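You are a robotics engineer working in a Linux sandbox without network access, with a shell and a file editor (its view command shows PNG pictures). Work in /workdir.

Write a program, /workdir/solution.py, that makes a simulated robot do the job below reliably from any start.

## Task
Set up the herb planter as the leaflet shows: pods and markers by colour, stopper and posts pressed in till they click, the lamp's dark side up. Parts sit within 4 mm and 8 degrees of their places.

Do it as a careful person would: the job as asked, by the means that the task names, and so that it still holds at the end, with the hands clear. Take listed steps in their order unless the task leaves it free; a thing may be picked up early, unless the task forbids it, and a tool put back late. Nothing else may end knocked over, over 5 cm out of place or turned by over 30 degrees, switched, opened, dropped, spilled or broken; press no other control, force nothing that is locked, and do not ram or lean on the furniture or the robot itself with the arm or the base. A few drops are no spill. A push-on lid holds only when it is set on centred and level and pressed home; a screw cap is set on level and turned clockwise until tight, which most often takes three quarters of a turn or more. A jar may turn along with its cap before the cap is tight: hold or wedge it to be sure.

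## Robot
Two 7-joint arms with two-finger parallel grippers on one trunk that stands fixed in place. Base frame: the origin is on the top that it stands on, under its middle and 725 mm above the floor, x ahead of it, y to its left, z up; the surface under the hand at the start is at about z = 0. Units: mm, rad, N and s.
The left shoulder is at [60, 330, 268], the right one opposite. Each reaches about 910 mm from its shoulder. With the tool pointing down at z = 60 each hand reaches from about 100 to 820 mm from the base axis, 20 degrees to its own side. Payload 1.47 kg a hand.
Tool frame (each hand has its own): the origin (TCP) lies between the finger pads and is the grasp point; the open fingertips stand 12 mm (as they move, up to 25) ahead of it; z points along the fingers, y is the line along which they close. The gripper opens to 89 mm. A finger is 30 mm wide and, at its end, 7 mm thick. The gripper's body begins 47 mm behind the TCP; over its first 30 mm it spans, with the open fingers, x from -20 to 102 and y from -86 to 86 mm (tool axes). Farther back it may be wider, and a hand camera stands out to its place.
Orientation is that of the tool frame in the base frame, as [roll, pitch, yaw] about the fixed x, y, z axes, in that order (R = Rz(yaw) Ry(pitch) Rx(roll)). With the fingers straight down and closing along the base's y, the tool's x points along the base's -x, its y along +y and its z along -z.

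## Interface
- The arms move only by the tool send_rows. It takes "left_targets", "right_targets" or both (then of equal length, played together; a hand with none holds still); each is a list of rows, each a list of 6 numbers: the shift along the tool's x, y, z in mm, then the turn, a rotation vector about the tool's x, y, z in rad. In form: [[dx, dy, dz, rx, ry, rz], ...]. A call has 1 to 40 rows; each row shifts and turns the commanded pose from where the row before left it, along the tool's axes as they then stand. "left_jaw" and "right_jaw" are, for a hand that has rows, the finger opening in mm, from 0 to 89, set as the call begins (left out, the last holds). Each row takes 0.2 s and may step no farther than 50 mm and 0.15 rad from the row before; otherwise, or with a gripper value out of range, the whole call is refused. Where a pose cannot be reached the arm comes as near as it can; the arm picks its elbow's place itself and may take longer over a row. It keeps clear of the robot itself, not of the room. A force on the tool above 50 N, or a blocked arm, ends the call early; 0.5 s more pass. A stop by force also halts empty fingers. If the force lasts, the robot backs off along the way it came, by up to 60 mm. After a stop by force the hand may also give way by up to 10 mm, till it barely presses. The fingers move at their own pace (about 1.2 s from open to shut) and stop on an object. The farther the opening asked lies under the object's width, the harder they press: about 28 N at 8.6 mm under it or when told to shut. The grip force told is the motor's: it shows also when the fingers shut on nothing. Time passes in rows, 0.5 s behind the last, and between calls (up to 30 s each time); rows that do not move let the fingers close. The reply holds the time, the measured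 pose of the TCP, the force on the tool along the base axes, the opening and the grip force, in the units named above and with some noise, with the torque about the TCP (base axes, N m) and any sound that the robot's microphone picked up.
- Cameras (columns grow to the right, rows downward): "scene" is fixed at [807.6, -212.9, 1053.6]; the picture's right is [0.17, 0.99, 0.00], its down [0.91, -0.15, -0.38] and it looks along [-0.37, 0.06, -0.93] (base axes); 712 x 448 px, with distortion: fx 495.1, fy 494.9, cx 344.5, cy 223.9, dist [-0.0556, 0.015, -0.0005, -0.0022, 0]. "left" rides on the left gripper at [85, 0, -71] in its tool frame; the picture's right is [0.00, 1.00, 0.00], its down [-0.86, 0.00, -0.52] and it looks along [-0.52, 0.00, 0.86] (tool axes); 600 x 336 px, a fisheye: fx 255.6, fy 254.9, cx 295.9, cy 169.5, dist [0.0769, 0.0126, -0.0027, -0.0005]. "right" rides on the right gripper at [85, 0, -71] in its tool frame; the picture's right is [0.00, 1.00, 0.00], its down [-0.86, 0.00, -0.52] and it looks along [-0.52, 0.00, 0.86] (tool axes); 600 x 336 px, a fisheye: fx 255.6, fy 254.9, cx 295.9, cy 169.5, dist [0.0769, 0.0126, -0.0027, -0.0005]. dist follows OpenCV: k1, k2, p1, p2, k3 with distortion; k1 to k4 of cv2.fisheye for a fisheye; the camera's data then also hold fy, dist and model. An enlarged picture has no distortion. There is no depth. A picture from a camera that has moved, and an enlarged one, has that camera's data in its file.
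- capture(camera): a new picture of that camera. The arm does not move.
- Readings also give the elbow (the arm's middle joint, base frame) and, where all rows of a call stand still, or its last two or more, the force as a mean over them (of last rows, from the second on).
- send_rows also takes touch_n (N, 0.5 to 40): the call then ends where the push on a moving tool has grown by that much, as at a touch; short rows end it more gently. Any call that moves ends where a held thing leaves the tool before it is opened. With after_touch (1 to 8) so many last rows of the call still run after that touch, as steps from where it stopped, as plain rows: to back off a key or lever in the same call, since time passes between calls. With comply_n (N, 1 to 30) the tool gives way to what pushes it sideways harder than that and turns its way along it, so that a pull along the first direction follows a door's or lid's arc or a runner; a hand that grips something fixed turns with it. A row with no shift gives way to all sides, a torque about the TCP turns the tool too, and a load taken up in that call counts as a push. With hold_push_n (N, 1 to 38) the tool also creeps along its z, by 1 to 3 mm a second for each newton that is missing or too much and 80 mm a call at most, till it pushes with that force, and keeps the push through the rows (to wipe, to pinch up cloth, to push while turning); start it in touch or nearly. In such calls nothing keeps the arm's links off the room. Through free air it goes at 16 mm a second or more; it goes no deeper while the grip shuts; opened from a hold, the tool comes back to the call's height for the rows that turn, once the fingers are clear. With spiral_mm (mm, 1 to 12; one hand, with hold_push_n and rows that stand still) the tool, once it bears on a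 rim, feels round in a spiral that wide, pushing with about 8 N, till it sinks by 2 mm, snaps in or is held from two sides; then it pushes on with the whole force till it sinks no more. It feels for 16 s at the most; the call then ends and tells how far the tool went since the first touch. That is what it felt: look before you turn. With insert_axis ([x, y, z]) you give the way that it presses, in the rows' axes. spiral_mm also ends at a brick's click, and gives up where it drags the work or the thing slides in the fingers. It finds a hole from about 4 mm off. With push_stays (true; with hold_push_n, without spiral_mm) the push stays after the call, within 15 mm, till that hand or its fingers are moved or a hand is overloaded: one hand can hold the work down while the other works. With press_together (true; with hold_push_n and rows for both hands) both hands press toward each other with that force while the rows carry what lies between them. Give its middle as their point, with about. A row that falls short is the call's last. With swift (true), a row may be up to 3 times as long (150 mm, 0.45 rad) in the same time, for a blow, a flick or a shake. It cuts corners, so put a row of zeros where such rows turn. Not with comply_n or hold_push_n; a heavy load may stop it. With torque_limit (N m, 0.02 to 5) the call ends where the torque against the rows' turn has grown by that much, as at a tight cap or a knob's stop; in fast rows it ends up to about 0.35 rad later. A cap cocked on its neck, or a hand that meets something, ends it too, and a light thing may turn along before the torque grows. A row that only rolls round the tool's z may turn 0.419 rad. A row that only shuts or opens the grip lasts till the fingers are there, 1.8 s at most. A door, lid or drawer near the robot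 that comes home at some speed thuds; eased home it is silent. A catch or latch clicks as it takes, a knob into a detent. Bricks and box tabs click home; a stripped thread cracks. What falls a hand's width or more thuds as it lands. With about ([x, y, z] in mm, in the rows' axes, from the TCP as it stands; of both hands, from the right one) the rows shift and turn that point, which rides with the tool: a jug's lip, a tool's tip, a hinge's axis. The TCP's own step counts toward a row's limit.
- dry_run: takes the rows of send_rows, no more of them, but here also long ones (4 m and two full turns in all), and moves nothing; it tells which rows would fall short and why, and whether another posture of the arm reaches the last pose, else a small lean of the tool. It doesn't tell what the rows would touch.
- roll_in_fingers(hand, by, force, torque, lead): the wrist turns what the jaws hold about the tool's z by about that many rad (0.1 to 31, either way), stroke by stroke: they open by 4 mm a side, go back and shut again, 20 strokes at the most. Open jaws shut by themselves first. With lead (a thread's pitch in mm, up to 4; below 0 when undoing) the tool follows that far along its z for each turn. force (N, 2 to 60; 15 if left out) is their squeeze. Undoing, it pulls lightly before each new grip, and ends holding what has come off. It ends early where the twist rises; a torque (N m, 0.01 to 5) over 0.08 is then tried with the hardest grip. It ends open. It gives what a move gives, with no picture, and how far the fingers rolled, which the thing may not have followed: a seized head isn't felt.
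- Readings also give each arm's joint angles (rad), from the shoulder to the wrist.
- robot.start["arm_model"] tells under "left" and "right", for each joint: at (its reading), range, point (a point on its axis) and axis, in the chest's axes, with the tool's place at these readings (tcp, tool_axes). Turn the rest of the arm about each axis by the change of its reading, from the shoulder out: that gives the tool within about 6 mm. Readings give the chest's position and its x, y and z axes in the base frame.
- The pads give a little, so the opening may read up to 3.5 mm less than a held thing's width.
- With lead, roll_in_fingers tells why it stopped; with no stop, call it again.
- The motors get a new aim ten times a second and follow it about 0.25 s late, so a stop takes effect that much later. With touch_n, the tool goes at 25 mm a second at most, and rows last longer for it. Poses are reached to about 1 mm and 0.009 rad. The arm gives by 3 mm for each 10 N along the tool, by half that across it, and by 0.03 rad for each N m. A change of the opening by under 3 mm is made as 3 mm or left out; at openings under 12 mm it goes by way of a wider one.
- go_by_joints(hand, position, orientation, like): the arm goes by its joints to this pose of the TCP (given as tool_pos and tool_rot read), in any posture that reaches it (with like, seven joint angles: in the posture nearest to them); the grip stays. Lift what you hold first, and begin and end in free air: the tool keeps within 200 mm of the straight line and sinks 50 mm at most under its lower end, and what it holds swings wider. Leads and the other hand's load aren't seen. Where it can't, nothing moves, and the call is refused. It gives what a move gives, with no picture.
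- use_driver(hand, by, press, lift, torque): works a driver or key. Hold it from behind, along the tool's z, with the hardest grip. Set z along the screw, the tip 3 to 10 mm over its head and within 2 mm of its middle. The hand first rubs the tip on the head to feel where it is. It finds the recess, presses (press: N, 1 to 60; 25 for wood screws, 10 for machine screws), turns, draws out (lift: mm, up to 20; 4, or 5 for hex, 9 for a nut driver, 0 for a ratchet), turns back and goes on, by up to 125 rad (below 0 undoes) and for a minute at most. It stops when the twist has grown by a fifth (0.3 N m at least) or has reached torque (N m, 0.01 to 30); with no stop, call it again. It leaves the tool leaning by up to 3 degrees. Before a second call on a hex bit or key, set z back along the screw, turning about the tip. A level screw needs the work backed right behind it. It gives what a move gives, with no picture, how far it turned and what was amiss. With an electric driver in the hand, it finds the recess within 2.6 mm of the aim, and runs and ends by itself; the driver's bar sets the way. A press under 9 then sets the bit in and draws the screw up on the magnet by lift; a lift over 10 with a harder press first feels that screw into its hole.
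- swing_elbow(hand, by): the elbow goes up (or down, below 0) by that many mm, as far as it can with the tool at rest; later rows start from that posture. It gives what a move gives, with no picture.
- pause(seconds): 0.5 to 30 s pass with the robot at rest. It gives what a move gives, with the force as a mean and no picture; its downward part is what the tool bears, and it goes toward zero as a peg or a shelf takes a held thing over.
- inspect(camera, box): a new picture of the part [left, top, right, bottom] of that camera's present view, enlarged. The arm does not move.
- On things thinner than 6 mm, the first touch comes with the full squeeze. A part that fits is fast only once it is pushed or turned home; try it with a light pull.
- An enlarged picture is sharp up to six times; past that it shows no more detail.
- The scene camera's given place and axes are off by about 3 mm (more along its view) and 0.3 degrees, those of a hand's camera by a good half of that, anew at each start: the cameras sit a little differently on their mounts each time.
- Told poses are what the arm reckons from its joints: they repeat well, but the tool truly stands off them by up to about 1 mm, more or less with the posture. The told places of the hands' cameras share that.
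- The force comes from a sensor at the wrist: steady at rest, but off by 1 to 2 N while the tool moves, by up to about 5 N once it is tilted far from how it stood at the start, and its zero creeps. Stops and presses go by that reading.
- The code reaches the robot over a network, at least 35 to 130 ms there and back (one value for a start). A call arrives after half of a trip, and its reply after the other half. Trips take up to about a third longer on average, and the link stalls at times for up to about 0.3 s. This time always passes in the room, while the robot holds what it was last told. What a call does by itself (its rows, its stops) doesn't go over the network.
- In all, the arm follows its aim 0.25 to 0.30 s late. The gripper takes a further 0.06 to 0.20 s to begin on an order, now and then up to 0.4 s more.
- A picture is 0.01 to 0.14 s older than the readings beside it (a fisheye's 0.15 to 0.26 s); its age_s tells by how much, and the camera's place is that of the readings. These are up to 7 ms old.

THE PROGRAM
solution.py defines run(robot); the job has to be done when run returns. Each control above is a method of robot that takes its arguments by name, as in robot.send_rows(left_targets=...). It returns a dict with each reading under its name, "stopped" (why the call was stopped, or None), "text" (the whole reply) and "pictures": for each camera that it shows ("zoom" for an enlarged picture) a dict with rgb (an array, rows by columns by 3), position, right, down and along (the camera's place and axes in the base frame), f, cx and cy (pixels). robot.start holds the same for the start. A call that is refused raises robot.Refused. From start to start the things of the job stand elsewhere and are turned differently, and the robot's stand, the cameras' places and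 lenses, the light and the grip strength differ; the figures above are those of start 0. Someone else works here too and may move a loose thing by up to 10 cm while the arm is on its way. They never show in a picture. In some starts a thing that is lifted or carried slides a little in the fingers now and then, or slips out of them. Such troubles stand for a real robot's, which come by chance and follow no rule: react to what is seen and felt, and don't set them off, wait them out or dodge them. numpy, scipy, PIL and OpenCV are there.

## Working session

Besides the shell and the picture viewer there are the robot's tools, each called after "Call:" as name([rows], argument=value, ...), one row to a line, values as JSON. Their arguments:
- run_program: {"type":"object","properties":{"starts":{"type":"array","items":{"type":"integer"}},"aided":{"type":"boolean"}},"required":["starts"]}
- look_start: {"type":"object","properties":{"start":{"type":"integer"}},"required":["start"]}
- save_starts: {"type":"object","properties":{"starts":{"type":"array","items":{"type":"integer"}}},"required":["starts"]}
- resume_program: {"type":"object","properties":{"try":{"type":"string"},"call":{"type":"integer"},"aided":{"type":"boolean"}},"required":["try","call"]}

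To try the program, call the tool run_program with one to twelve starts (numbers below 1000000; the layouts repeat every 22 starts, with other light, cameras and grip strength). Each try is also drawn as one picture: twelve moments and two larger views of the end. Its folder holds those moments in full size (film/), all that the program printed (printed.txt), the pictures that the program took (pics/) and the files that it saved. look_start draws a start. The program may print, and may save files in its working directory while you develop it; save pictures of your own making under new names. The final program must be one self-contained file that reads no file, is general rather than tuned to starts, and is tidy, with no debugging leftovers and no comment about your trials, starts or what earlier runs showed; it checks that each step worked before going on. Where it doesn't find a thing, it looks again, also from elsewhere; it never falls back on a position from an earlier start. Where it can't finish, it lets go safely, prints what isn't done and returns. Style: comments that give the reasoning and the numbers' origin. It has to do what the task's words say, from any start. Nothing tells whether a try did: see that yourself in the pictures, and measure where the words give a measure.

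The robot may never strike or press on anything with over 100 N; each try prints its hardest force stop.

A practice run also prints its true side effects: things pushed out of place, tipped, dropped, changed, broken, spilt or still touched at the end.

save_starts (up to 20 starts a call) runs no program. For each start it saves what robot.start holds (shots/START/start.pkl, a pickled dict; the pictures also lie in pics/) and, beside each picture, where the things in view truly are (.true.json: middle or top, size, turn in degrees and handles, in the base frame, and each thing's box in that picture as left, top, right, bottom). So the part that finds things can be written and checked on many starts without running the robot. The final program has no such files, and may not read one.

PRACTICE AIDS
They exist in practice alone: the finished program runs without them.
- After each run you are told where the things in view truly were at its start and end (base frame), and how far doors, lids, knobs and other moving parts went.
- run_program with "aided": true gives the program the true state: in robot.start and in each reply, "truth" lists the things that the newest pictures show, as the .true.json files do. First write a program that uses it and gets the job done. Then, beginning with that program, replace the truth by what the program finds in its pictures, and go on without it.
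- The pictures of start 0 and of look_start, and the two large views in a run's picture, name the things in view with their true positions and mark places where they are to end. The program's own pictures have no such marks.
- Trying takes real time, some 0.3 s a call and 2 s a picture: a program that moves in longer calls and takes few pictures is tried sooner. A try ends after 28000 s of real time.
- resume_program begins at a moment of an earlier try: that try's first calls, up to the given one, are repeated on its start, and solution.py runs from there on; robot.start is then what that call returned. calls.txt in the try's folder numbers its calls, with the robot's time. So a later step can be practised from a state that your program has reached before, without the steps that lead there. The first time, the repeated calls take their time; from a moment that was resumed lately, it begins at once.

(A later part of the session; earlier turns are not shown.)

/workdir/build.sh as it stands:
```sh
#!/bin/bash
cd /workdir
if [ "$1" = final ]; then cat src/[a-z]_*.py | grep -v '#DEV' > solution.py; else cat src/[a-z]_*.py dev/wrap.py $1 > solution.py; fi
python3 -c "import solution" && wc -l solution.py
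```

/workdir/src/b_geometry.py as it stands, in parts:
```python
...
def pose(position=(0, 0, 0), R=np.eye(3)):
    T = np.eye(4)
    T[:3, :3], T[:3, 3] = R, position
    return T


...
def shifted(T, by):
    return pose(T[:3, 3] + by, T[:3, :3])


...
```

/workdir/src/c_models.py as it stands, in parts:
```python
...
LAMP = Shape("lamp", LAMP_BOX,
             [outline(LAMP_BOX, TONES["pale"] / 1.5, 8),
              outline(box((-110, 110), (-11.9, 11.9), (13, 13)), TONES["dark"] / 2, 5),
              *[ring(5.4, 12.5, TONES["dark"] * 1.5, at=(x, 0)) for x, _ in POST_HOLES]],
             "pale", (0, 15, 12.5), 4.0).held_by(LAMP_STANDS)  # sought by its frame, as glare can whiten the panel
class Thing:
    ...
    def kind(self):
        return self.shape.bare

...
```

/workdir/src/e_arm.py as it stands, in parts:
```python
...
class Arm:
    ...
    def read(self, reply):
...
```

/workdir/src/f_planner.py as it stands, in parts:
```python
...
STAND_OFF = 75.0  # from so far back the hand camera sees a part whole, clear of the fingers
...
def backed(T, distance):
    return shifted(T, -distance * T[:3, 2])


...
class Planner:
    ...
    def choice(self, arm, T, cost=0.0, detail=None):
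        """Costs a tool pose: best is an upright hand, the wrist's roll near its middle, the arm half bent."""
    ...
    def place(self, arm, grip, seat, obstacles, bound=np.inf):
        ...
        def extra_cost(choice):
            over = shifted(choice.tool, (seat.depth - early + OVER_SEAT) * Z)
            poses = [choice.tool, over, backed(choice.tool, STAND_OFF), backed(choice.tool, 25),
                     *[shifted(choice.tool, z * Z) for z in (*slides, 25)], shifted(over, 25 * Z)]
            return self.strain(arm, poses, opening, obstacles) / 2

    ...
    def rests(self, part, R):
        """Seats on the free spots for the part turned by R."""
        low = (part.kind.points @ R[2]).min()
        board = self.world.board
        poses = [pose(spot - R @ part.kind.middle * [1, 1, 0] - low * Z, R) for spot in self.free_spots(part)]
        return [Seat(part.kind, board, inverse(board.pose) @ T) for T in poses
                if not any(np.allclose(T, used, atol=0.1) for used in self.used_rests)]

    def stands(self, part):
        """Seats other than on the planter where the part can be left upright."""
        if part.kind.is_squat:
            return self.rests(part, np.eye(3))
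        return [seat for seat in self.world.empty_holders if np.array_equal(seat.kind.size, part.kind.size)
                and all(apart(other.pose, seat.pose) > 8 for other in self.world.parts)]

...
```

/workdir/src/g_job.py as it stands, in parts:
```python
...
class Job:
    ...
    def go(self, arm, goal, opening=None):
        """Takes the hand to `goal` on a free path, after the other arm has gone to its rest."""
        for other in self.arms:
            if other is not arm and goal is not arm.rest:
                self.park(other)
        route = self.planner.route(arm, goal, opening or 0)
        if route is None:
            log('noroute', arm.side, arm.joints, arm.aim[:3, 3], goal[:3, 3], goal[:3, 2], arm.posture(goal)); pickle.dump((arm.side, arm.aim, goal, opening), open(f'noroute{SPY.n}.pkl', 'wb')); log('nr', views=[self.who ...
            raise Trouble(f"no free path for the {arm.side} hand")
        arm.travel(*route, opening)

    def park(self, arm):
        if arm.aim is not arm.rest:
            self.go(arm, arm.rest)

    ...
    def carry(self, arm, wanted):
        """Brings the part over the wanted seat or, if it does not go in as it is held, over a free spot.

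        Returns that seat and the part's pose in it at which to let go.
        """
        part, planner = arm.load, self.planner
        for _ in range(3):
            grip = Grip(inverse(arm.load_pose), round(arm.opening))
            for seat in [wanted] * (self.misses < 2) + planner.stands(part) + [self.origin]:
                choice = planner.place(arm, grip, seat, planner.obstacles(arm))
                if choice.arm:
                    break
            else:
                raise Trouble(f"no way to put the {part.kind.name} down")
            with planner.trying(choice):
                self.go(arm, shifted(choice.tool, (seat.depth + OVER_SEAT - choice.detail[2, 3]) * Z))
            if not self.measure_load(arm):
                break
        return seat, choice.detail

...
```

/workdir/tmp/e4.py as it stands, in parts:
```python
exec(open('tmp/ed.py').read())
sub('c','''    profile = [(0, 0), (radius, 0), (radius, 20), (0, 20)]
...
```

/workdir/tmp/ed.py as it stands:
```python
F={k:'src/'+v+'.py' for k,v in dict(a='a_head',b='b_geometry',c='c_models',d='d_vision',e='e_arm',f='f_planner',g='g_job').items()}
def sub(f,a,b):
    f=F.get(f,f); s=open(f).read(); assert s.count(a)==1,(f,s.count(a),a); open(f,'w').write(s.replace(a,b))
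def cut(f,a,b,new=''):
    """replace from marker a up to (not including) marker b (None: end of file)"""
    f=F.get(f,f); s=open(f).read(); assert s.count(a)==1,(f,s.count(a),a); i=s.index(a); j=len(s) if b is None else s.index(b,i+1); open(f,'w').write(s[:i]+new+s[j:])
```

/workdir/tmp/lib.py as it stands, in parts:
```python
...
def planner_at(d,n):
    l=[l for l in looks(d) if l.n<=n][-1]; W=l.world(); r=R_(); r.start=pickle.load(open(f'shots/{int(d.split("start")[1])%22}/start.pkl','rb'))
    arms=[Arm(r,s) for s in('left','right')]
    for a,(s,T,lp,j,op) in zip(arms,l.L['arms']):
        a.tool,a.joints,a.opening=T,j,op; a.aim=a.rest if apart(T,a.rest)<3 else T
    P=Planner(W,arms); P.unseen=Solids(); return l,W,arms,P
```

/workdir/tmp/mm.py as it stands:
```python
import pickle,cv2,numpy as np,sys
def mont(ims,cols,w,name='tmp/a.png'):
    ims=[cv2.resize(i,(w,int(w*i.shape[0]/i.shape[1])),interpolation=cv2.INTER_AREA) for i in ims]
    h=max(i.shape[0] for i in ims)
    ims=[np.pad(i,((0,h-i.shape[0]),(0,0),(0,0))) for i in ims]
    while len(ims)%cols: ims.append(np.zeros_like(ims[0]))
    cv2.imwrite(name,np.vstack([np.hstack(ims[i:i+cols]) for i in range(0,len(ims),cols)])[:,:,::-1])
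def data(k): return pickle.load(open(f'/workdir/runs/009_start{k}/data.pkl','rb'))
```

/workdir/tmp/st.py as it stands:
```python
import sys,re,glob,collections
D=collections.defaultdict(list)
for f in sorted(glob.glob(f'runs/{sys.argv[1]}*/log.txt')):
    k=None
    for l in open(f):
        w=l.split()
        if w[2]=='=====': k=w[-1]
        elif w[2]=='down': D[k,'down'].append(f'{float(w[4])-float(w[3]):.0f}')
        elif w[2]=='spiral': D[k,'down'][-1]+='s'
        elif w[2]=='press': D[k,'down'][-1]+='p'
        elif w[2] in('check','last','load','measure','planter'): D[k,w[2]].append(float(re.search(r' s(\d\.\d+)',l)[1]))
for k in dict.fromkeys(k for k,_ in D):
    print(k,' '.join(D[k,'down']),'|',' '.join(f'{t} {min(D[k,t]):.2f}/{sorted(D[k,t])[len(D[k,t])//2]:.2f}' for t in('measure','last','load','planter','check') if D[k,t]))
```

View /workdir/runs/027_start160/film.png

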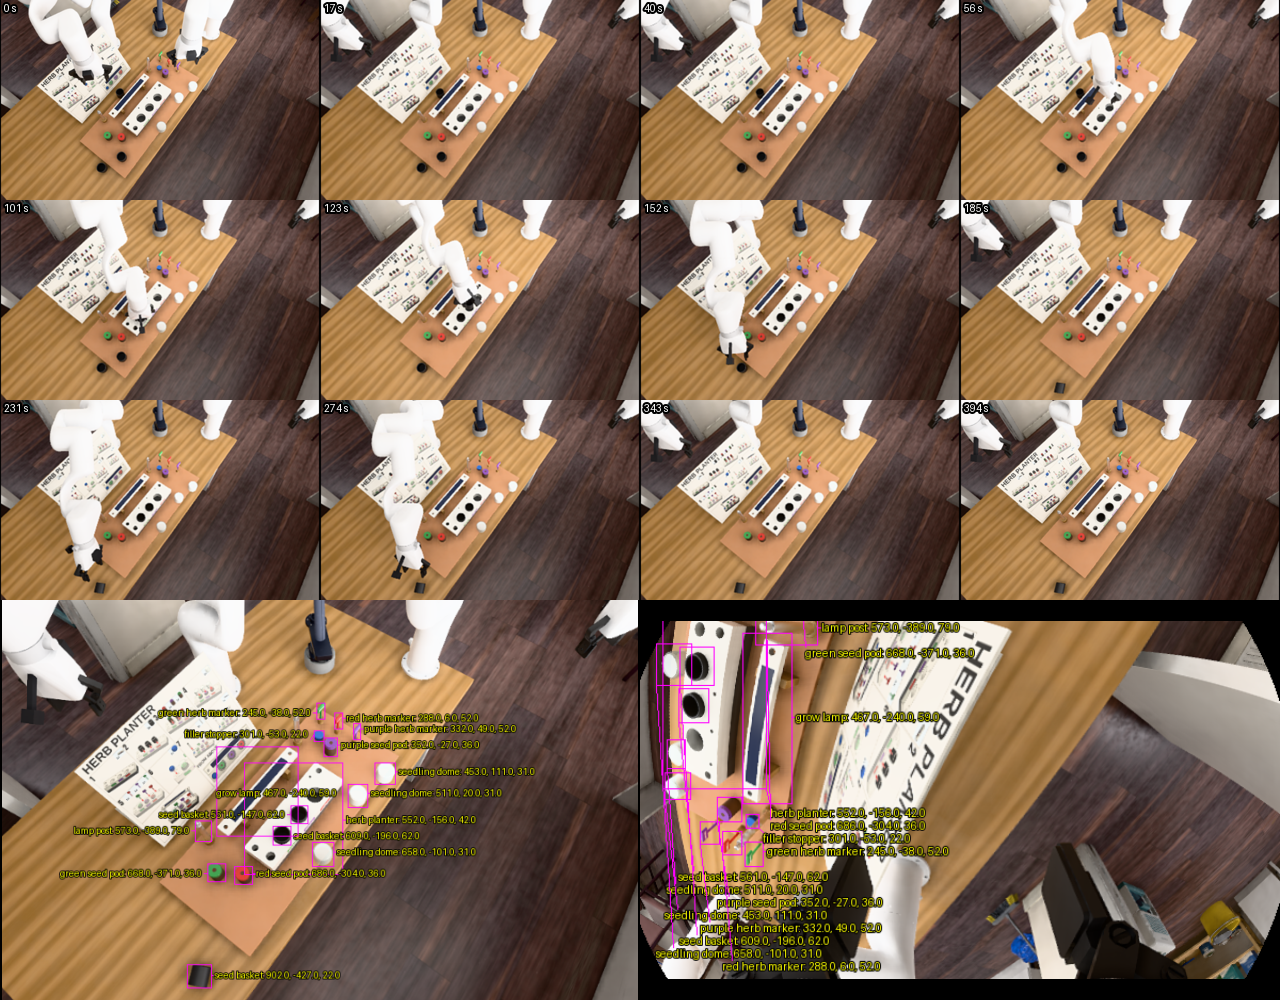

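```bash
cd /workdir && cat > tmp/e1.py <<'E'
exec(open('tmp/ed.py').read())
sub('f','''            poses = [choice.tool, over, backed(choice.tool, STAND_OFF), backed(choice.tool, 25),
''','''            lowest = shifted(choice.tool, 4 * (not seat.depth) * Z)  # on a bare top the fingertips may touch first
            poses = [lowest, over, backed(choice.tool, STAND_OFF), backed(choice.tool, 25),
''')
sub('g','''        route = self.planner.route(arm, goal, opening or 0)
        if route is None:
''','''        route = self.planner.route(arm, goal, opening or 0)
        if route is None and goal is not arm.rest:  # there may be no room here for the hand to turn
            self.park(arm)
            route = self.planner.route(arm, goal, opening or 0)
        if route is None:
''')
sub('g','''            for seat in [wanted] * (self.misses < 2) + planner.stands(part) + [self.origin]:
''','''            elsewhere = [*planner.stands(part), self.origin, *planner.rests(part, self.origin.pose[:3, :3])]
            for seat in [wanted] * (self.misses < 2) + elsewhere:
''')
E
python3 tmp/e1.py && ./build.sh && cat > tmp/d7.py <<'E'
from lib import *
l,W,arms,P=planner_at('runs/027_start161',100)
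for p in W.parts[::3]:
    t=time.time(); n=len(P.rests(p,p.pose[:3,:3])); print(p.kind.name,n,time.time()-t)
p=[p for p in W.parts if p.kind is LAMP][0]; print(len(P.rests(p,p.pose[:3,:3])))
E
python3 tmp/d7.py; for d in runs/0{1[5-9],2[0-9]}_start*; do n=$(grep -c "held thing left" $d/log.txt 2>/dev/null); k=$(grep -c "DROP" $d/log.txt 2>/dev/null); [ "$k" = 0 ] && echo -n "$(basename $d):$n "; done
```

```text
2101 solution.py
lamp 6 0.003754854202270508
basket 8 0.0204012393951416
red pod 8 0.020000219345092773
purple marker 8 0.014215469360351562
dome 8 0.016501188278198242
post 8 0.007772684097290039
6
015_start9:0 016_start110:0 016_start111:1 016_start112:0 016_start114:0 016_start115:0 016_start118:0 016_start119:0 016_start123:0 016_start17:0 016_start3:0 017_start112:0 018_start112:0 019_start119:0 020_start111:0 020_start112:0 020_start115:0 020_start118:0 020_start119:0 020_start9:0 022_start120:0 022_start121:0 022_start122:0 022_start124:0 022_start125:0 022_start126:0 025_start132:0 025_start137:0 025_start140:0 025_start143:0 025_start144:0 025_start145:0 025_start147:0 025_start148:0 025_start149:0 025_start150:0 025_start152:0 025_start153:0 027_start154:0 027_start155:0 027_start156:0 027_start157:0 027_start158:0 027_start160:1 027_start161:2 027_start163:0 027_start164:0 027_start168:1 027_start172:0 027_start173:0 
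```

Call:
run_program(starts=[161,163,177,181,184,187,188,191,192,193,196,197], aided=true)

```text
start 161: the program ran to its end; ended at 710 s after 583 calls; force stops 0; side effects: none; picture: runs/028_start161/film.png
truly, at the start (base frame, mm): herb planter middle [533.0, -32.0, 42.0], turned 90.0 degrees; seed basket middle [572.0, -349.0, 34.0], turned -68.0 degrees; green seed pod middle [452.0, -262.0, 36.0], turned 46.0 degrees; seedling dome middle [650.0, -18.0, 31.0], turned -129.0 degrees; green herb marker middle [396.0, 267.0, 52.0], turned 90.0 degrees; seed basket middle [427.0, -435.0, 22.0], turned 111.0 degrees; purple seed pod middle [461.0, 168.0, 36.0], turned 90.0 degrees; seedling dome middle [539.0, 166.0, 31.0], turned -17.0 degrees; purple herb marker middle [520.0, 268.0, 52.0], turned 90.0 degrees; seed basket middle [389.0, -268.0, 34.0], turned 90.0 degrees; red seed pod middle [583.0, -218.0, 36.0], turned -62.0 degrees; seedling dome middle [662.0, 68.0, 28.0], turned -162.0 degrees; red herb marker middle [458.0, 267.0, 52.0], turned 90.0 degrees; grow lamp middle [413.0, -33.0, 59.0], turned 90.0 degrees; filler stopper middle [426.0, 217.0, 22.0], turned 90.0 degrees; lamp post middle [384.0, -213.0, 79.0], turned 90.0 degrees
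truly, at the end (base frame, mm): herb planter middle [532.0, -32.0, 42.0], turned 91.0 degrees; seed basket middle [545.0, -31.0, 62.0], turned -43.0 degrees; green seed pod middle [545.0, -100.0, 68.0], turned 66.0 degrees; seedling dome middle [545.0, -101.0, 91.0], turned -114.0 degrees; green herb marker middle [502.0, -68.0, 80.0], turned 90.0 degrees; seed basket middle [545.0, -101.0, 62.0], turned 162.0 degrees; purple seed pod middle [545.0, -31.0, 68.0], turned 101.0 degrees; seedling dome middle [544.0, -32.0, 91.0], turned -11.0 degrees; purple herb marker middle [502.0, 3.0, 80.0], turned 91.0 degrees; seed basket middle [542.0, 40.0, 62.0], turned 76.0 degrees; red seed pod middle [543.0, 40.0, 68.0], turned 57.0 degrees; seedling dome middle [543.0, 38.0, 91.0], turned 136.0 degrees; red herb marker middle [502.0, 74.0, 80.0], turned 91.0 degrees; grow lamp middle [510.0, -31.0, 167.0], turned 90.0 degrees; filler stopper middle [555.0, -159.0, 74.0], turned 101.0 degrees; lamp post middle [511.0, -166.0, 107.0], turned 94.0 degrees
The planter is set up.

start 163: the program ran to its end; ended at 930 s after 714 calls; force stops 0; side effects: none; picture: runs/028_start163/film.png
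truly, at the start (base frame, mm): herb planter middle [552.0, -156.0, 42.0], turned 135.0 degrees; seed basket middle [676.0, -563.0, 22.0], turned 147.0 degrees; green seed pod middle [668.0, -371.0, 36.0], turned 135.0 degrees; seedling dome middle [589.0, -8.0, 27.0], turned -147.0 degrees; green herb marker middle [245.0, -38.0, 52.0], turned 135.0 degrees; seed basket middle [768.0, -366.0, 34.0], turned -158.0 degrees; purple seed pod middle [361.0, -64.0, 36.0], turned 135.0 degrees; seedling dome middle [649.0, -65.0, 27.0], turned -57.0 degrees; purple herb marker middle [332.0, 49.0, 52.0], turned 135.0 degrees; seed basket middle [377.0, -301.0, 22.0], turned 135.0 degrees; red seed pod middle [704.0, -332.0, 36.0], turned 121.0 degrees; seedling dome middle [409.0, 100.0, 31.0], turned 174.0 degrees; red herb marker middle [288.0, 6.0, 52.0], turned 135.0 degrees; grow lamp middle [467.0, -240.0, 59.0], turned 135.0 degrees; filler stopper middle [301.0, -53.0, 22.0], turned 135.0 degrees; lamp post middle [573.0, -389.0, 79.0], turned 135.0 degrees
truly, at the end (base frame, mm): herb planter middle [551.0, -156.0, 42.0], turned 135.0 degrees; seed basket middle [610.0, -195.0, 62.0], turned -179.0 degrees; green seed pod middle [611.0, -195.0, 68.0], turned 145.0 degrees; seedling dome middle [560.0, -147.0, 91.0], turned -166.0 degrees; green herb marker middle [556.0, -202.0, 80.0], turned -45.0 degrees; seed basket middle [560.0, -147.0, 62.0], turned -129.0 degrees; purple seed pod middle [561.0, -147.0, 68.0], turned 112.0 degrees; seedling dome middle [510.0, -98.0, 91.0], turned -103.0 degrees; purple herb marker middle [506.0, -152.0, 80.0], turned -45.0 degrees; seed basket middle [511.0, -98.0, 62.0], turned 103.0 degrees; red seed pod middle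 [511.0, -98.0, 68.0], turned 155.0 degrees; seedling dome middle [610.0, -197.0, 91.0], turned 121.0 degrees; red herb marker middle [456.0, -103.0, 80.0], turned -45.0 degrees; grow lamp middle [536.0, -171.0, 167.0], turned 135.0 degrees; filler stopper middle [658.0, -231.0, 74.0], turned 176.0 degrees; lamp post middle [441.0, -77.0, 107.0], turned -111.0 degrees
Setback: no free path for the left hand.
The planter is set up.

start 177: the program ran to its end; ended at 730 s after 586 calls; force stops 0; side effects: none; picture: runs/028_start177/film.png
truly, at the start (base frame, mm): herb planter middle [547.0, -136.0, 42.0], turned 133.0 degrees; seed basket middle [755.0, -375.0, 34.0], turned 146.0 degrees; green seed pod middle [657.0, -355.0, 36.0], turned 133.0 degrees; seedling dome middle [417.0, 23.0, 31.0], turned 133.0 degrees; green herb marker middle [243.0, -10.0, 52.0], turned 133.0 degrees; seed basket middle [704.0, -528.0, 22.0], turned 56.0 degrees; purple seed pod middle [340.0, -70.0, 36.0], turned 49.0 degrees; seedling dome middle [548.0, -1.0, 31.0], turned 86.0 degrees; purple herb marker middle [333.0, 75.0, 52.0], turned 133.0 degrees; seed basket middle [739.0, -246.0, 34.0], turned 121.0 degrees; red seed pod middle [715.0, -322.0, 36.0], turned 32.0 degrees; seedling dome middle [690.0, -96.0, 27.0], turned -97.0 degrees; red herb marker middle [288.0, 32.0, 52.0], turned 133.0 degrees; grow lamp middle [459.0, -219.0, 59.0], turned 133.0 degrees; filler stopper middle [299.0, -27.0, 22.0], turned 133.0 degrees; lamp post middle [561.0, -370.0, 79.0], turned 133.0 degrees
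truly, at the end (base frame, mm): herb planter middle [547.0, -136.0, 42.0], turned 133.0 degrees; seed basket middle [508.0, -77.0, 62.0], turned 179.0 degrees; green seed pod middle [604.0, -178.0, 68.0], turned 150.0 degrees; seedling dome middle [603.0, -179.0, 91.0], turned 27.0 degrees; green herb marker middle [549.0, -182.0, 80.0], turned -47.0 degrees; seed basket middle [604.0, -178.0, 62.0], turned 89.0 degrees; purple seed pod middle [556.0, -127.0, 68.0], turned 7.0 degrees; seedling dome middle [555.0, -128.0, 91.0], turned 33.0 degrees; purple herb marker middle [501.0, -132.0, 80.0], turned -47.0 degrees; seed basket middle [556.0, -128.0, 62.0], turned 132.0 degrees; red seed pod middle [509.0, -76.0, 68.0], turned 56.0 degrees; seedling dome middle [508.0, -77.0, 91.0], turned -143.0 degrees; red herb marker middle [453.0, -81.0, 80.0], turned -47.0 degrees; grow lamp middle [530.0, -151.0, 167.0], turned 133.0 degrees; filler stopper middle [650.0, -214.0, 74.0], turned -169.0 degrees; lamp post middle [439.0, -54.0, 107.0], turned -125.0 degrees
Setback: the basket is not between the fingers.
The planter is set up.

start 181: the program ran to its end; ended at 660 s after 535 calls; force stops 0; side effects: none; picture: runs/028_start181/film.png
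truly, at the start (base frame, mm): herb planter middle [543.0, -48.0, 42.0], turned 91.0 degrees; seed basket middle [568.0, -367.0, 34.0], turned 138.0 degrees; green seed pod middle [479.0, -284.0, 36.0], turned 91.0 degrees; seedling dome middle [553.0, 158.0, 31.0], turned 91.0 degrees; green herb marker middle [402.0, 249.0, 52.0], turned 91.0 degrees; seed basket middle [429.0, -441.0, 22.0], turned -6.0 degrees; purple seed pod middle [468.0, 151.0, 36.0], turned 91.0 degrees; seedling dome middle [606.0, 244.0, 31.0], turned 91.0 degrees; purple herb marker middle [526.0, 252.0, 52.0], turned 91.0 degrees; seed basket middle [645.0, -76.0, 34.0], turned 49.0 degrees; red seed pod middle [584.0, -262.0, 36.0], turned 161.0 degrees; seedling dome middle [640.0, 22.0, 31.0], turned -123.0 degrees; red herb marker middle [464.0, 251.0, 52.0], turned 91.0 degrees; grow lamp middle [423.0, -51.0, 59.0], turned 91.0 degrees; filler stopper middle [432.0, 200.0, 22.0], turned 91.0 degrees; lamp post middle [398.0, -231.0, 79.0], turned 91.0 degrees
truly, at the end (base frame, mm): herb planter middle [543.0, -48.0, 42.0], turned 91.0 degrees; seed basket middle [556.0, -117.0, 62.0], turned 161.0 degrees; green seed pod middle [556.0, -117.0, 68.0], turned 119.0 degrees; seedling dome middle [554.0, 23.0, 91.0], turned 102.0 degrees; green herb marker middle [514.0, -84.0, 80.0], turned 91.0 degrees; seed basket middle [556.0, -47.0, 62.0], turned 34.0 degrees; purple seed pod middle [556.0, -47.0, 68.0], turned 101.0 degrees; seedling dome middle [556.0, -47.0, 91.0], turned 45.0 degrees; purple herb marker middle [512.0, -13.0, 80.0], turned 91.0 degrees; seed basket middle [554.0, 23.0, 62.0], turned 63.0 degrees; red seed pod middle [554.0, 23.0, 68.0], turned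 -164.0 degrees; seedling dome middle [557.0, -117.0, 91.0], turned -106.0 degrees; red herb marker middle [510.0, 56.0, 80.0], turned 91.0 degrees; grow lamp middle [521.0, -47.0, 167.0], turned 91.0 degrees; filler stopper middle [568.0, -175.0, 74.0], turned 114.0 degrees; lamp post middle [524.0, -182.0, 107.0], turned 94.0 degrees
The planter is set up.

start 184: the program ran to its end; ended at 680 s after 555 calls; force stops 0; side effects: none; picture: runs/028_start184/film.png
truly, at the start (base frame, mm): herb planter middle [524.0, -78.0, 42.0], turned 89.0 degrees; seed basket middle [547.0, -405.0, 34.0], turned 179.0 degrees; green seed pod middle [468.0, -343.0, 36.0], turned 152.0 degrees; seedling dome middle [621.0, -77.0, 31.0], turned 157.0 degrees; green herb marker middle [396.0, 225.0, 52.0], turned 89.0 degrees; seed basket middle [436.0, -503.0, 22.0], turned -149.0 degrees; purple seed pod middle [442.0, 105.0, 36.0], turned -8.0 degrees; seedling dome middle [592.0, 246.0, 31.0], turned -110.0 degrees; purple herb marker middle [520.0, 223.0, 52.0], turned 89.0 degrees; seed basket middle [545.0, -339.0, 34.0], turned 126.0 degrees; red seed pod middle [612.0, -224.0, 36.0], turned -61.0 degrees; seedling dome middle [655.0, 36.0, 28.0], turned 167.0 degrees; red herb marker middle [458.0, 224.0, 52.0], turned 89.0 degrees; grow lamp middle [404.0, -75.0, 59.0], turned 89.0 degrees; filler stopper middle [479.0, 174.0, 22.0], turned -117.0 degrees; lamp post middle [369.0, -254.0, 79.0], turned 89.0 degrees
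truly, at the end (base frame, mm): herb planter middle [524.0, -78.0, 42.0], turned 89.0 degrees; seed basket middle [537.0, -77.0, 62.0], turned -103.0 degrees; green seed pod middle [536.0, -148.0, 68.0], turned 172.0 degrees; seedling dome middle [535.0, -148.0, 91.0], turned -177.0 degrees; green herb marker middle [493.0, -113.0, 80.0], turned 89.0 degrees; seed basket middle [535.0, -148.0, 62.0], turned -104.0 degrees; purple seed pod middle [537.0, -78.0, 68.0], turned 3.0 degrees; seedling dome middle [536.0, -78.0, 91.0], turned -158.0 degrees; purple herb marker middle [494.0, -42.0, 80.0], turned 88.0 degrees; seed basket middle [538.0, -8.0, 62.0], turned 157.0 degrees; red seed pod middle [539.0, -8.0, 68.0], turned -49.0 degrees; seedling dome middle [537.0, -8.0, 91.0], turned 108.0 degrees; red herb marker middle [495.0, 27.0, 80.0], turned 89.0 degrees; grow lamp middle [502.0, -76.0, 167.0], turned 88.0 degrees; filler stopper middle [542.0, -206.0, 74.0], turned -117.0 degrees; lamp post middle [498.0, -211.0, 107.0], turned 101.0 degrees
The planter is set up.

start 187: the program ran to its end; ended at 735 s after 590 calls; force stops 0; side effects: none; picture: runs/028_start187/film.png
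truly, at the start (base frame, mm): herb planter middle [530.0, 63.0, 42.0], turned 88.0 degrees; seed basket middle [507.0, -246.0, 34.0], turned -158.0 degrees; green seed pod middle [475.0, -164.0, 36.0], turned -93.0 degrees; seedling dome middle [639.0, 83.0, 31.0], turned 131.0 degrees; green herb marker middle [405.0, 367.0, 52.0], turned 88.0 degrees; seed basket middle [404.0, -290.0, 28.0], turned -173.0 degrees; purple seed pod middle [483.0, 279.0, 36.0], turned 23.0 degrees; seedling dome middle [650.0, 185.0, 31.0], turned -151.0 degrees; purple herb marker middle [529.0, 364.0, 52.0], turned 88.0 degrees; seed basket middle [378.0, -167.0, 34.0], turned 88.0 degrees; red seed pod middle [558.0, -175.0, 36.0], turned -164.0 degrees; seedling dome middle [671.0, 357.0, 27.0], turned 70.0 degrees; red herb marker middle [467.0, 365.0, 52.0], turned 88.0 degrees; grow lamp middle [410.0, 67.0, 59.0], turned 88.0 degrees; filler stopper middle [433.0, 316.0, 22.0], turned 88.0 degrees; lamp post middle [375.0, -112.0, 79.0], turned 88.0 degrees
truly, at the end (base frame, mm): herb planter middle [530.0, 63.0, 42.0], turned 88.0 degrees; seed basket middle [541.0, -7.0, 62.0], turned -146.0 degrees; green seed pod middle [541.0, -7.0, 68.0], turned -95.0 degrees; seedling dome middle [542.0, 63.0, 91.0], turned 95.0 degrees; green herb marker middle [499.0, 29.0, 80.0], turned -92.0 degrees; seed basket middle [544.0, 132.0, 62.0], turned -54.0 degrees; purple seed pod middle [543.0, 63.0, 68.0], turned 4.0 degrees; seedling dome middle [540.0, -7.0, 91.0], turned 172.0 degrees; purple herb marker middle [500.0, 100.0, 80.0], turned -91.0 degrees; seed basket middle [542.0, 63.0, 62.0], turned 42.0 degrees; red seed pod middle [544.0, 131.0, 68.0], turned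 -154.0 degrees; seedling dome middle [544.0, 132.0, 91.0], turned 10.0 degrees; red herb marker middle [503.0, 169.0, 80.0], turned -92.0 degrees; grow lamp middle [508.0, 64.0, 167.0], turned 89.0 degrees; filler stopper middle [548.0, -65.0, 74.0], turned 142.0 degrees; lamp post middle [512.0, 198.0, 107.0], turned -158.0 degrees
The planter is set up.

start 188: the program ran to its end; ended at 712 s after 566 calls; force stops 0; side effects: none; picture: runs/028_start188/film.png
truly, at the start (base frame, mm): herb planter middle [540.0, -69.0, 42.0], turned 135.0 degrees; seed basket middle [676.0, -368.0, 34.0], turned -22.0 degrees; green seed pod middle [656.0, -257.0, 36.0], turned 69.0 degrees; seedling dome middle [567.0, 60.0, 31.0], turned 65.0 degrees; green herb marker middle [233.0, 48.0, 52.0], turned 135.0 degrees; seed basket middle [791.0, -389.0, 22.0], turned -162.0 degrees; purple seed pod middle [349.0, 23.0, 36.0], turned 135.0 degrees; seedling dome middle [407.0, 91.0, 31.0], turned 57.0 degrees; purple herb marker middle [320.0, 136.0, 52.0], turned 135.0 degrees; seed basket middle [605.0, -337.0, 34.0], turned 135.0 degrees; red seed pod middle [740.0, -231.0, 36.0], turned -84.0 degrees; seedling dome middle [484.0, 128.0, 31.0], turned 147.0 degrees; red herb marker middle [277.0, 92.0, 52.0], turned 135.0 degrees; grow lamp middle [456.0, -154.0, 59.0], turned 135.0 degrees; filler stopper middle [289.0, 33.0, 22.0], turned 135.0 degrees; lamp post middle [562.0, -302.0, 79.0], turned 135.0 degrees
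truly, at the end (base frame, mm): herb planter middle [540.0, -69.0, 42.0], turned 135.0 degrees; seed basket middle [600.0, -110.0, 62.0], turned 17.0 degrees; green seed pod middle [601.0, -109.0, 68.0], turned 72.0 degrees; seedling dome middle [499.0, -11.0, 91.0], turned 8.0 degrees; green herb marker middle [544.0, -115.0, 80.0], turned -45.0 degrees; seed basket middle [500.0, -11.0, 62.0], turned -128.0 degrees; purple seed pod middle [551.0, -60.0, 68.0], turned 133.0 degrees; seedling dome middle [599.0, -109.0, 91.0], turned 69.0 degrees; purple herb marker middle [494.0, -65.0, 80.0], turned -45.0 degrees; seed basket middle [550.0, -60.0, 62.0], turned 149.0 degrees; red seed pod middle [501.0, -11.0, 68.0], turned -25.0 degrees; seedling dome middle [549.0, -60.0, 91.0], turned 89.0 degrees; red herb marker middle [445.0, -17.0, 80.0], turned -45.0 degrees; grow lamp middle [525.0, -84.0, 167.0], turned 135.0 degrees; filler stopper middle [647.0, -143.0, 74.0], turned -169.0 degrees; lamp post middle [620.0, -179.0, 107.0], turned 132.0 degrees
The planter is set up.

start 191: the program ran to its end; ended at 706 s after 561 calls; force stops 0; side effects: none; picture: runs/028_start191/film.png
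truly, at the start (base frame, mm): herb planter middle [552.0, -156.0, 42.0], turned 135.0 degrees; seed basket middle [643.0, -454.0, 34.0], turned -25.0 degrees; green seed pod middle [653.0, -371.0, 36.0], turned -164.0 degrees; seedling dome middle [648.0, -61.0, 26.0], turned -61.0 degrees; green herb marker middle [245.0, -38.0, 52.0], turned 135.0 degrees; seed basket middle [734.0, -511.0, 22.0], turned -105.0 degrees; purple seed pod middle [382.0, -31.0, 36.0], turned -24.0 degrees; seedling dome middle [404.0, 117.0, 31.0], turned -74.0 degrees; purple herb marker middle [332.0, 49.0, 52.0], turned 135.0 degrees; seed basket middle [696.0, -139.0, 34.0], turned -163.0 degrees; red seed pod middle [759.0, -243.0, 36.0], turned -109.0 degrees; seedling dome middle [434.0, 13.0, 31.0], turned 150.0 degrees; red herb marker middle [288.0, 6.0, 52.0], turned 135.0 degrees; grow lamp middle [467.0, -240.0, 59.0], turned 135.0 degrees; filler stopper middle [301.0, -53.0, 22.0], turned 135.0 degrees; lamp post middle [573.0, -389.0, 79.0], turned 135.0 degrees
truly, at the end (base frame, mm): herb planter middle [551.0, -156.0, 42.0], turned 135.0 degrees; seed basket middle [611.0, -196.0, 62.0], turned 7.0 degrees; green seed pod middle [611.0, -196.0, 68.0], turned -139.0 degrees; seedling dome middle [510.0, -98.0, 91.0], turned -107.0 degrees; green herb marker middle [555.0, -202.0, 80.0], turned -45.0 degrees; seed basket middle [510.0, -98.0, 62.0], turned -44.0 degrees; purple seed pod middle [560.0, -149.0, 68.0], turned -33.0 degrees; seedling dome middle [560.0, -147.0, 91.0], turned -126.0 degrees; purple herb marker middle [506.0, -153.0, 80.0], turned -45.0 degrees; seed basket middle [560.0, -147.0, 62.0], turned -161.0 degrees; red seed pod middle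 [510.0, -97.0, 68.0], turned -79.0 degrees; seedling dome middle [611.0, -197.0, 91.0], turned 57.0 degrees; red herb marker middle [455.0, -103.0, 80.0], turned -45.0 degrees; grow lamp middle [536.0, -171.0, 167.0], turned 135.0 degrees; filler stopper middle [658.0, -231.0, 74.0], turned -172.0 degrees; lamp post middle [631.0, -266.0, 107.0], turned 146.0 degrees
The planter is set up.

start 192: the program ran to its end; ended at 730 s after 584 calls; force stops 0; side effects: none; picture: runs/028_start192/film.png
truly, at the start (base frame, mm): herb planter middle [530.0, -50.0, 42.0], turned 90.0 degrees; seed basket middle [501.0, -425.0, 22.0], turned -159.0 degrees; green seed pod middle [460.0, -285.0, 36.0], turned 90.0 degrees; seedling dome middle [335.0, 244.0, 26.0], turned -146.0 degrees; green herb marker middle [396.0, 250.0, 52.0], turned 90.0 degrees; seed basket middle [424.0, -406.0, 28.0], turned -40.0 degrees; purple seed pod middle [497.0, 180.0, 36.0], turned 69.0 degrees; seedling dome middle [644.0, 222.0, 31.0], turned 155.0 degrees; purple herb marker middle [520.0, 250.0, 52.0], turned 90.0 degrees; seed basket middle [373.0, -302.0, 34.0], turned 64.0 degrees; red seed pod middle [571.0, -318.0, 36.0], turned -41.0 degrees; seedling dome middle [626.0, -69.0, 31.0], turned -2.0 degrees; red herb marker middle [458.0, 250.0, 52.0], turned 90.0 degrees; grow lamp middle [410.0, -50.0, 59.0], turned 90.0 degrees; filler stopper middle [425.0, 200.0, 22.0], turned 90.0 degrees; lamp post middle [380.0, -230.0, 79.0], turned 90.0 degrees
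truly, at the end (base frame, mm): herb planter middle [530.0, -50.0, 42.0], turned 90.0 degrees; seed basket middle [542.0, -120.0, 62.0], turned -110.0 degrees; green seed pod middle [542.0, -119.0, 68.0], turned 108.0 degrees; seedling dome middle [542.0, -50.0, 91.0], turned 167.0 degrees; green herb marker middle [501.0, -85.0, 80.0], turned 90.0 degrees; seed basket middle [543.0, 21.0, 62.0], turned 104.0 degrees; purple seed pod middle [543.0, -50.0, 68.0], turned 40.0 degrees; seedling dome middle [542.0, 20.0, 91.0], turned 99.0 degrees; purple herb marker middle [500.0, -15.0, 80.0], turned 90.0 degrees; seed basket middle [543.0, -50.0, 62.0], turned 53.0 degrees; red seed pod middle [543.0, 22.0, 68.0], turned 11.0 degrees; seedling dome middle [542.0, -120.0, 91.0], turned 30.0 degrees; red herb marker middle [499.0, 55.0, 80.0], turned 90.0 degrees; grow lamp middle [508.0, -49.0, 167.0], turned 90.0 degrees; filler stopper middle [552.0, -178.0, 74.0], turned 113.0 degrees; lamp post middle [508.0, -184.0, 107.0], turned 104.0 degrees
The planter is set up.

start 193: the program ran to its end; ended at 841 s after 652 calls; force stops 0; side effects: none; picture: runs/028_start193/film.png
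truly, at the start (base frame, mm): herb planter middle [530.0, 0.0, 42.0], turned 90.0 degrees; seed basket middle [496.0, -361.0, 27.0], turned -14.0 degrees; green seed pod middle [460.0, -235.0, 36.0], turned 90.0 degrees; seedling dome middle [371.0, -45.0, 31.0], turned -89.0 degrees; green herb marker middle [396.0, 300.0, 52.0], turned 90.0 degrees; seed basket middle [326.0, -307.0, 22.0], turned -104.0 degrees; purple seed pod middle [460.0, 200.0, 36.0], turned 90.0 degrees; seedling dome middle [624.0, 283.0, 31.0], turned -77.0 degrees; purple herb marker middle [520.0, 300.0, 52.0], turned 90.0 degrees; seed basket middle [301.0, -100.0, 22.0], turned 80.0 degrees; red seed pod middle [563.0, -224.0, 36.0], turned 128.0 degrees; seedling dome middle [660.0, 127.0, 28.0], turned -48.0 degrees; red herb marker middle [458.0, 300.0, 52.0], turned 90.0 degrees; grow lamp middle [410.0, 0.0, 59.0], turned 90.0 degrees; filler stopper middle [425.0, 250.0, 22.0], turned 90.0 degrees; lamp post middle [380.0, -180.0, 79.0], turned 90.0 degrees
truly, at the end (base frame, mm): herb planter middle [530.0, 0.0, 42.0], turned 90.0 degrees; seed basket middle [543.0, -70.0, 62.0], turned 44.0 degrees; green seed pod middle [544.0, -70.0, 68.0], turned 108.0 degrees; seedling dome middle [543.0, 70.0, 91.0], turned -126.0 degrees; green herb marker middle [499.0, -34.0, 80.0], turned 90.0 degrees; seed basket middle [543.0, -1.0, 62.0], turned -174.0 degrees; purple seed pod middle [543.0, 0.0, 68.0], turned 99.0 degrees; seedling dome middle [542.0, -70.0, 91.0], turned -110.0 degrees; purple herb marker middle [501.0, 36.0, 80.0], turned 90.0 degrees; seed basket middle [543.0, 70.0, 62.0], turned -14.0 degrees; red seed pod middle [544.0, 71.0, 68.0], turned 164.0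 degrees; seedling dome middle [542.0, 0.0, 91.0], turned -105.0 degrees; red herb marker middle [500.0, 105.0, 80.0], turned 91.0 degrees; grow lamp middle [508.0, 1.0, 167.0], turned 90.0 degrees; filler stopper middle [552.0, -128.0, 74.0], turned 150.0 degrees; lamp post middle [508.0, 134.0, 107.0], turned -153.0 degrees
Setback: the basket is not between the fingers.
The planter is set up.

start 196: the program ran to its end; ended at 690 s after 570 calls; force stops 0; side effects: none; picture: runs/028_start196/film.png
truly, at the start (base frame, mm): herb planter middle [529.0, -52.0, 42.0], turned -85.0 degrees; seed basket middle [397.0, -448.0, 22.0], turned 49.0 degrees; green seed pod middle [462.0, -278.0, 36.0], turned 89.0 degrees; seedling dome middle [608.0, 162.0, 31.0], turned -17.0 degrees; green herb marker middle [409.0, 258.0, 52.0], turned 89.0 degrees; seed basket middle [386.0, -346.0, 34.0], turned 89.0 degrees; purple seed pod middle [490.0, 171.0, 36.0], turned 22.0 degrees; seedling dome middle [661.0, 309.0, 25.0], turned -51.0 degrees; purple herb marker middle [533.0, 256.0, 52.0], turned 89.0 degrees; seed basket middle [597.0, -313.0, 34.0], turned 14.0 degrees; red seed pod middle [516.0, -270.0, 36.0], turned -173.0 degrees; seedling dome middle [656.0, -46.0, 31.0], turned -161.0 degrees; red herb marker middle [471.0, 257.0, 52.0], turned 89.0 degrees; grow lamp middle [417.0, -42.0, 59.0], turned 89.0 degrees; filler stopper middle [437.0, 208.0, 22.0], turned 89.0 degrees; lamp post middle [383.0, -221.0, 79.0], turned 89.0 degrees
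truly, at the end (base frame, mm): herb planter middle [529.0, -52.0, 42.0], turned -85.0 degrees; seed basket middle [524.0, -124.0, 62.0], turned 96.0 degrees; green seed pod middle [512.0, 17.0, 68.0], turned 99.0 degrees; seedling dome middle [517.0, -54.0, 91.0], turned -54.0 degrees; green herb marker middle [556.0, -14.0, 80.0], turned 95.0 degrees; seed basket middle [512.0, 17.0, 62.0], turned 133.0 degrees; purple seed pod middle [518.0, -53.0, 68.0], turned 8.0 degrees; seedling dome middle [523.0, -123.0, 91.0], turned -159.0 degrees; purple herb marker middle [563.0, -85.0, 80.0], turned 95.0 degrees; seed basket middle [517.0, -53.0, 62.0], turned 52.0 degrees; red seed pod middle [524.0, -124.0, 68.0], turned -162.0 degrees; seedling dome middle [511.0, 16.0, 91.0], turned -143.0 degrees; red herb marker middle [567.0, -155.0, 80.0], turned 95.0 degrees; grow lamp middle [551.0, -50.0, 167.0], turned 95.0 degrees; filler stopper middle [496.0, 73.0, 74.0], turned 143.0 degrees; lamp post middle [562.0, -184.0, 107.0], turned 131.0 degrees
The planter is set up.

start 197: the program ran to its end; ended at 777 s after 592 calls; force stops 0; side effects: none; picture: runs/028_start197/film.png
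truly, at the start (base frame, mm): herb planter middle [490.0, -21.0, 42.0], turned 135.0 degrees; seed basket middle [723.0, -175.0, 34.0], turned 66.0 degrees; green seed pod middle [607.0, -236.0, 36.0], turned 135.0 degrees; seedling dome middle [355.0, 246.0, 31.0], turned 173.0 degrees; green herb marker middle [183.0, 96.0, 52.0], turned 135.0 degrees; seed basket middle [754.0, -281.0, 22.0], turned -85.0 degrees; purple seed pod middle [299.0, 71.0, 36.0], turned 135.0 degrees; seedling dome middle [148.0, 44.0, 26.0], turned -3.0 degrees; purple herb marker middle [271.0, 184.0, 52.0], turned 135.0 degrees; seed basket middle [426.0, -209.0, 34.0], turned -29.0 degrees; red seed pod middle [650.0, -202.0, 36.0], turned 131.0 degrees; seedling dome middle [588.0, 64.0, 28.0], turned 146.0 degrees; red herb marker middle [227.0, 140.0, 52.0], turned 135.0 degrees; grow lamp middle [406.0, -106.0, 59.0], turned 135.0 degrees; filler stopper middle [239.0, 81.0, 22.0], turned 135.0 degrees; lamp post middle [512.0, -254.0, 79.0], turned 135.0 degrees
truly, at the end (base frame, mm): herb planter middle [490.0, -21.0, 42.0], turned 135.0 degrees; seed basket middle [499.0, -12.0, 62.0], turned 94.0 degrees; green seed pod middle [550.0, -62.0, 68.0], turned 156.0 degrees; seedling dome middle [549.0, -60.0, 91.0], turned 120.0 degrees; green herb marker middle [494.0, -67.0, 80.0], turned -45.0 degrees; seed basket middle [450.0, 37.0, 62.0], turned -38.0 degrees; purple seed pod middle [499.0, -11.0, 68.0], turned 84.0 degrees; seedling dome middle [500.0, -12.0, 91.0], turned -93.0 degrees; purple herb marker middle [444.0, -18.0, 80.0], turned -45.0 degrees; seed basket middle [549.0, -61.0, 62.0], turned -31.0 degrees; red seed pod middle [450.0, 38.0, 68.0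], turned 145.0 degrees; seedling dome middle [449.0, 37.0, 91.0], turned 73.0 degrees; red herb marker middle [395.0, 33.0, 80.0], turned -45.0 degrees; grow lamp middle [475.0, -37.0, 167.0], turned 135.0 degrees; filler stopper middle [596.0, -96.0, 74.0], turned 174.0 degrees; lamp post middle [570.0, -131.0, 107.0], turned 138.0 degrees
The planter is set up.
```

```bash
cd /workdir && for s in 163 177 193; do echo "== $s"; grep -B7 -A3 -m1 "TROUBLE" runs/028_start$s/log.txt | cut -c1-200; done; python3 tmp/st.py 028
```

```text
== 163
130 192s load s0.99/52 change 0.41 was T[-0.3 0.6 1. ] tilt 90/90 now T[-0.3 0.3 0.7] tilt 90/90
132 195s down 0.00 0.62 True [-0.4 0.5 1. ] T[-0.7 0.2 0.7] tilt 90/90
146 219s POSTURE [ 0.25 -0.03 0.04 1.88 -0.01 1.29 0.19] [ 0.6 -0.02 -0.31 1.88 -0.02 1.29 0.2 ]
154 231s measure basket s0.89/181 moved [-0.4 -0.21 -0.25] T[ 0. 0.3 -0.3] tilt 89/90
154 231s plan left 0.51 [ 204.8 -168.11 35.01] [ 0.21 -0.12 -0.97] 62 STAGE
158 245s noroute left [-0.6 -0.27 -0.02 1.88 -0. 1.53 -0.32] [380. 560. 380.] [ 189.13 -159.08 107.8 ] [ 0.21 -0.12 -0.97] [ 1.37 0.2 -0.01 2.23 -0.33 0.58 1.1 ]
159 245s nr
159 245s TROUBLE no free path for the left hand
169 245s again dome e2 tilt 13/22; post [ 307. -116. 79.] t0.0
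169 245s ===== basket
177 263s POSTURE [ 0.24 -0.03 0.04 1.88 -0.01 1.29 0.19] [ 0.59 -0.03 -0.3 1.89 -0.02 1.28 0.2 ]
== 177
95 134s down 14.40 14.32 False [ 0.2 -0.6 -0.4] T[-0.3 0.3 0.5] tilt 0/0
97 135s planter s0.95/128 [ 0.31 -0. 0.06] T[-0.2 -0. 0.2] tilt 0/0 dyaw 0.2
101 139s check s0.86/77 [0.57 0.38 0.19] 0.00 T[1.5 0.1 0.3] tilt 0/0
101 139s ===== basket
101 139s plan right 1.05 [ 751.46 -373.93 58.98] [ 0.24 -0.08 -0.97] 62 direct
106 146s measure basket s0.95/110 moved [ 0.15 -0.28 -0. ] T[-0.1 -0.3 -0. ] tilt 0/0
111 154s last s0.04/110 [ 0.32 -0.13 -0.02]
112 155s TROUBLE the basket is not between the fingers
121 159s again dome e2 tilt 28/23; stopper e1 tilt 17/0; post [305. -91. 79.] t0.0
121 159s ===== basket
121 159s plan right 1.50 [ 777.9 -294.75 58.98] [ 0.26 -0. -0.97] 62 direct
== 193
55 61s leaflet ['green', 'purple', 'red']
55 61s ===== basket
55 61s plan right 1.16 [ 495.15 -367.75 52.42] [ 0.07 0.14 -0.99] 62 direct
63 102s measure basket s0.86/220 moved [ 0. -0.58 -0.39] T[-0. -0.9 0.6] tilt 21/21
63 102s plan right 0.77 [ 496.01 -371.25 51.33] [-0. 0.37 -0.93] 62 direct
68 110s measure basket s0.85/330 moved [ 0.01 -0.07 -0.1 ] T[ 0. -1. 0.5] tilt 21/21
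75 118s last s0.04/110 [ 0.62 -0.26 -0.18]
76 120s TROUBLE the basket is not between the fingers
88 122s again post [386. 200. 79.] t0.0
88 122s ===== basket
88 122s plan right 0.84 [ 448.71 -405.1 47.44] [-0. 0. -1.] 62 direct
basket -0 -0 -1 0 1 1 -0 0 0 -0 -1 -0 1 -0 0 0 -0 -1 -1 -1 -0 -0 0 -0 0 0 -0 -0 0 0 0 -1 -0 0 -1 -0 -1 0 -0 | measure 0.79/0.89 last 0.04/0.81 load 0.61/0.71 planter 0.78/0.92 check 0.65/0.88
pod -0 -1 -0 -1 -0 0 -0 0 1 -0 -1 -1 -1 -0 -1 -0 -1 0 -0 0 -0 -1 -0 -1 -1 0 -1 1 -1 -0 -0 -0 -0 0 -0 -1 | measure 0.70/0.85 last 0.66/0.82 load 0.67/0.75 planter 0.87/0.93 check 0.78/0.86
dome -1 -0 12s -1 -1 -1 -1 -0 1 -0 0 -0 -0 0 11 -1 -0 -1 -0 12s -0 -1 -0 -1 -0 -1 -1 -0 0 -0 -0 -0 10 0 -0 11 | measure 0.61/0.71 last 0.61/0.72 load 0.70/0.91 planter 0.85/0.96 check 0.62/0.86
marker -0 -0 0 -1 -0 -0 0 -0 -0 1 0 0 -0 0 31s -0 0 -0 0 0 -0 -0 -0 2 0 -0 -0 0 0 0 -0 3 31 -0 -0 0 | measure 0.74/0.81 last 0.64/0.81 load 0.68/0.77 planter 0.86/0.99 check 0.55/0.85
stopper 1p 5p 1p 2p 1p 1p 1p 0p 0p 0p 1p 1p | measure 0.73/0.85 last 0.60/0.64 load 0.50/0.56 planter 0.90/0.96 check 0.74/0.82
post 1p 1p 29p 31sp 1p 1p 0p 2p 0p 1p 0p 1p 1p 1p -0p 1p 0p 1p 1p 1p 1p 0p 1p 1p | measure 0.71/0.82 last 0.73/0.80 load 0.69/0.79 planter 0.82/0.96 check 0.73/0.83
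lamp -0 -0 0 -0 12s -0 0 -0 13s 0 1 -0 | measure 0.96/0.99 last 0.99/0.99 load 0.92/0.93 planter 0.58/0.83 check 0.88/0.90
```

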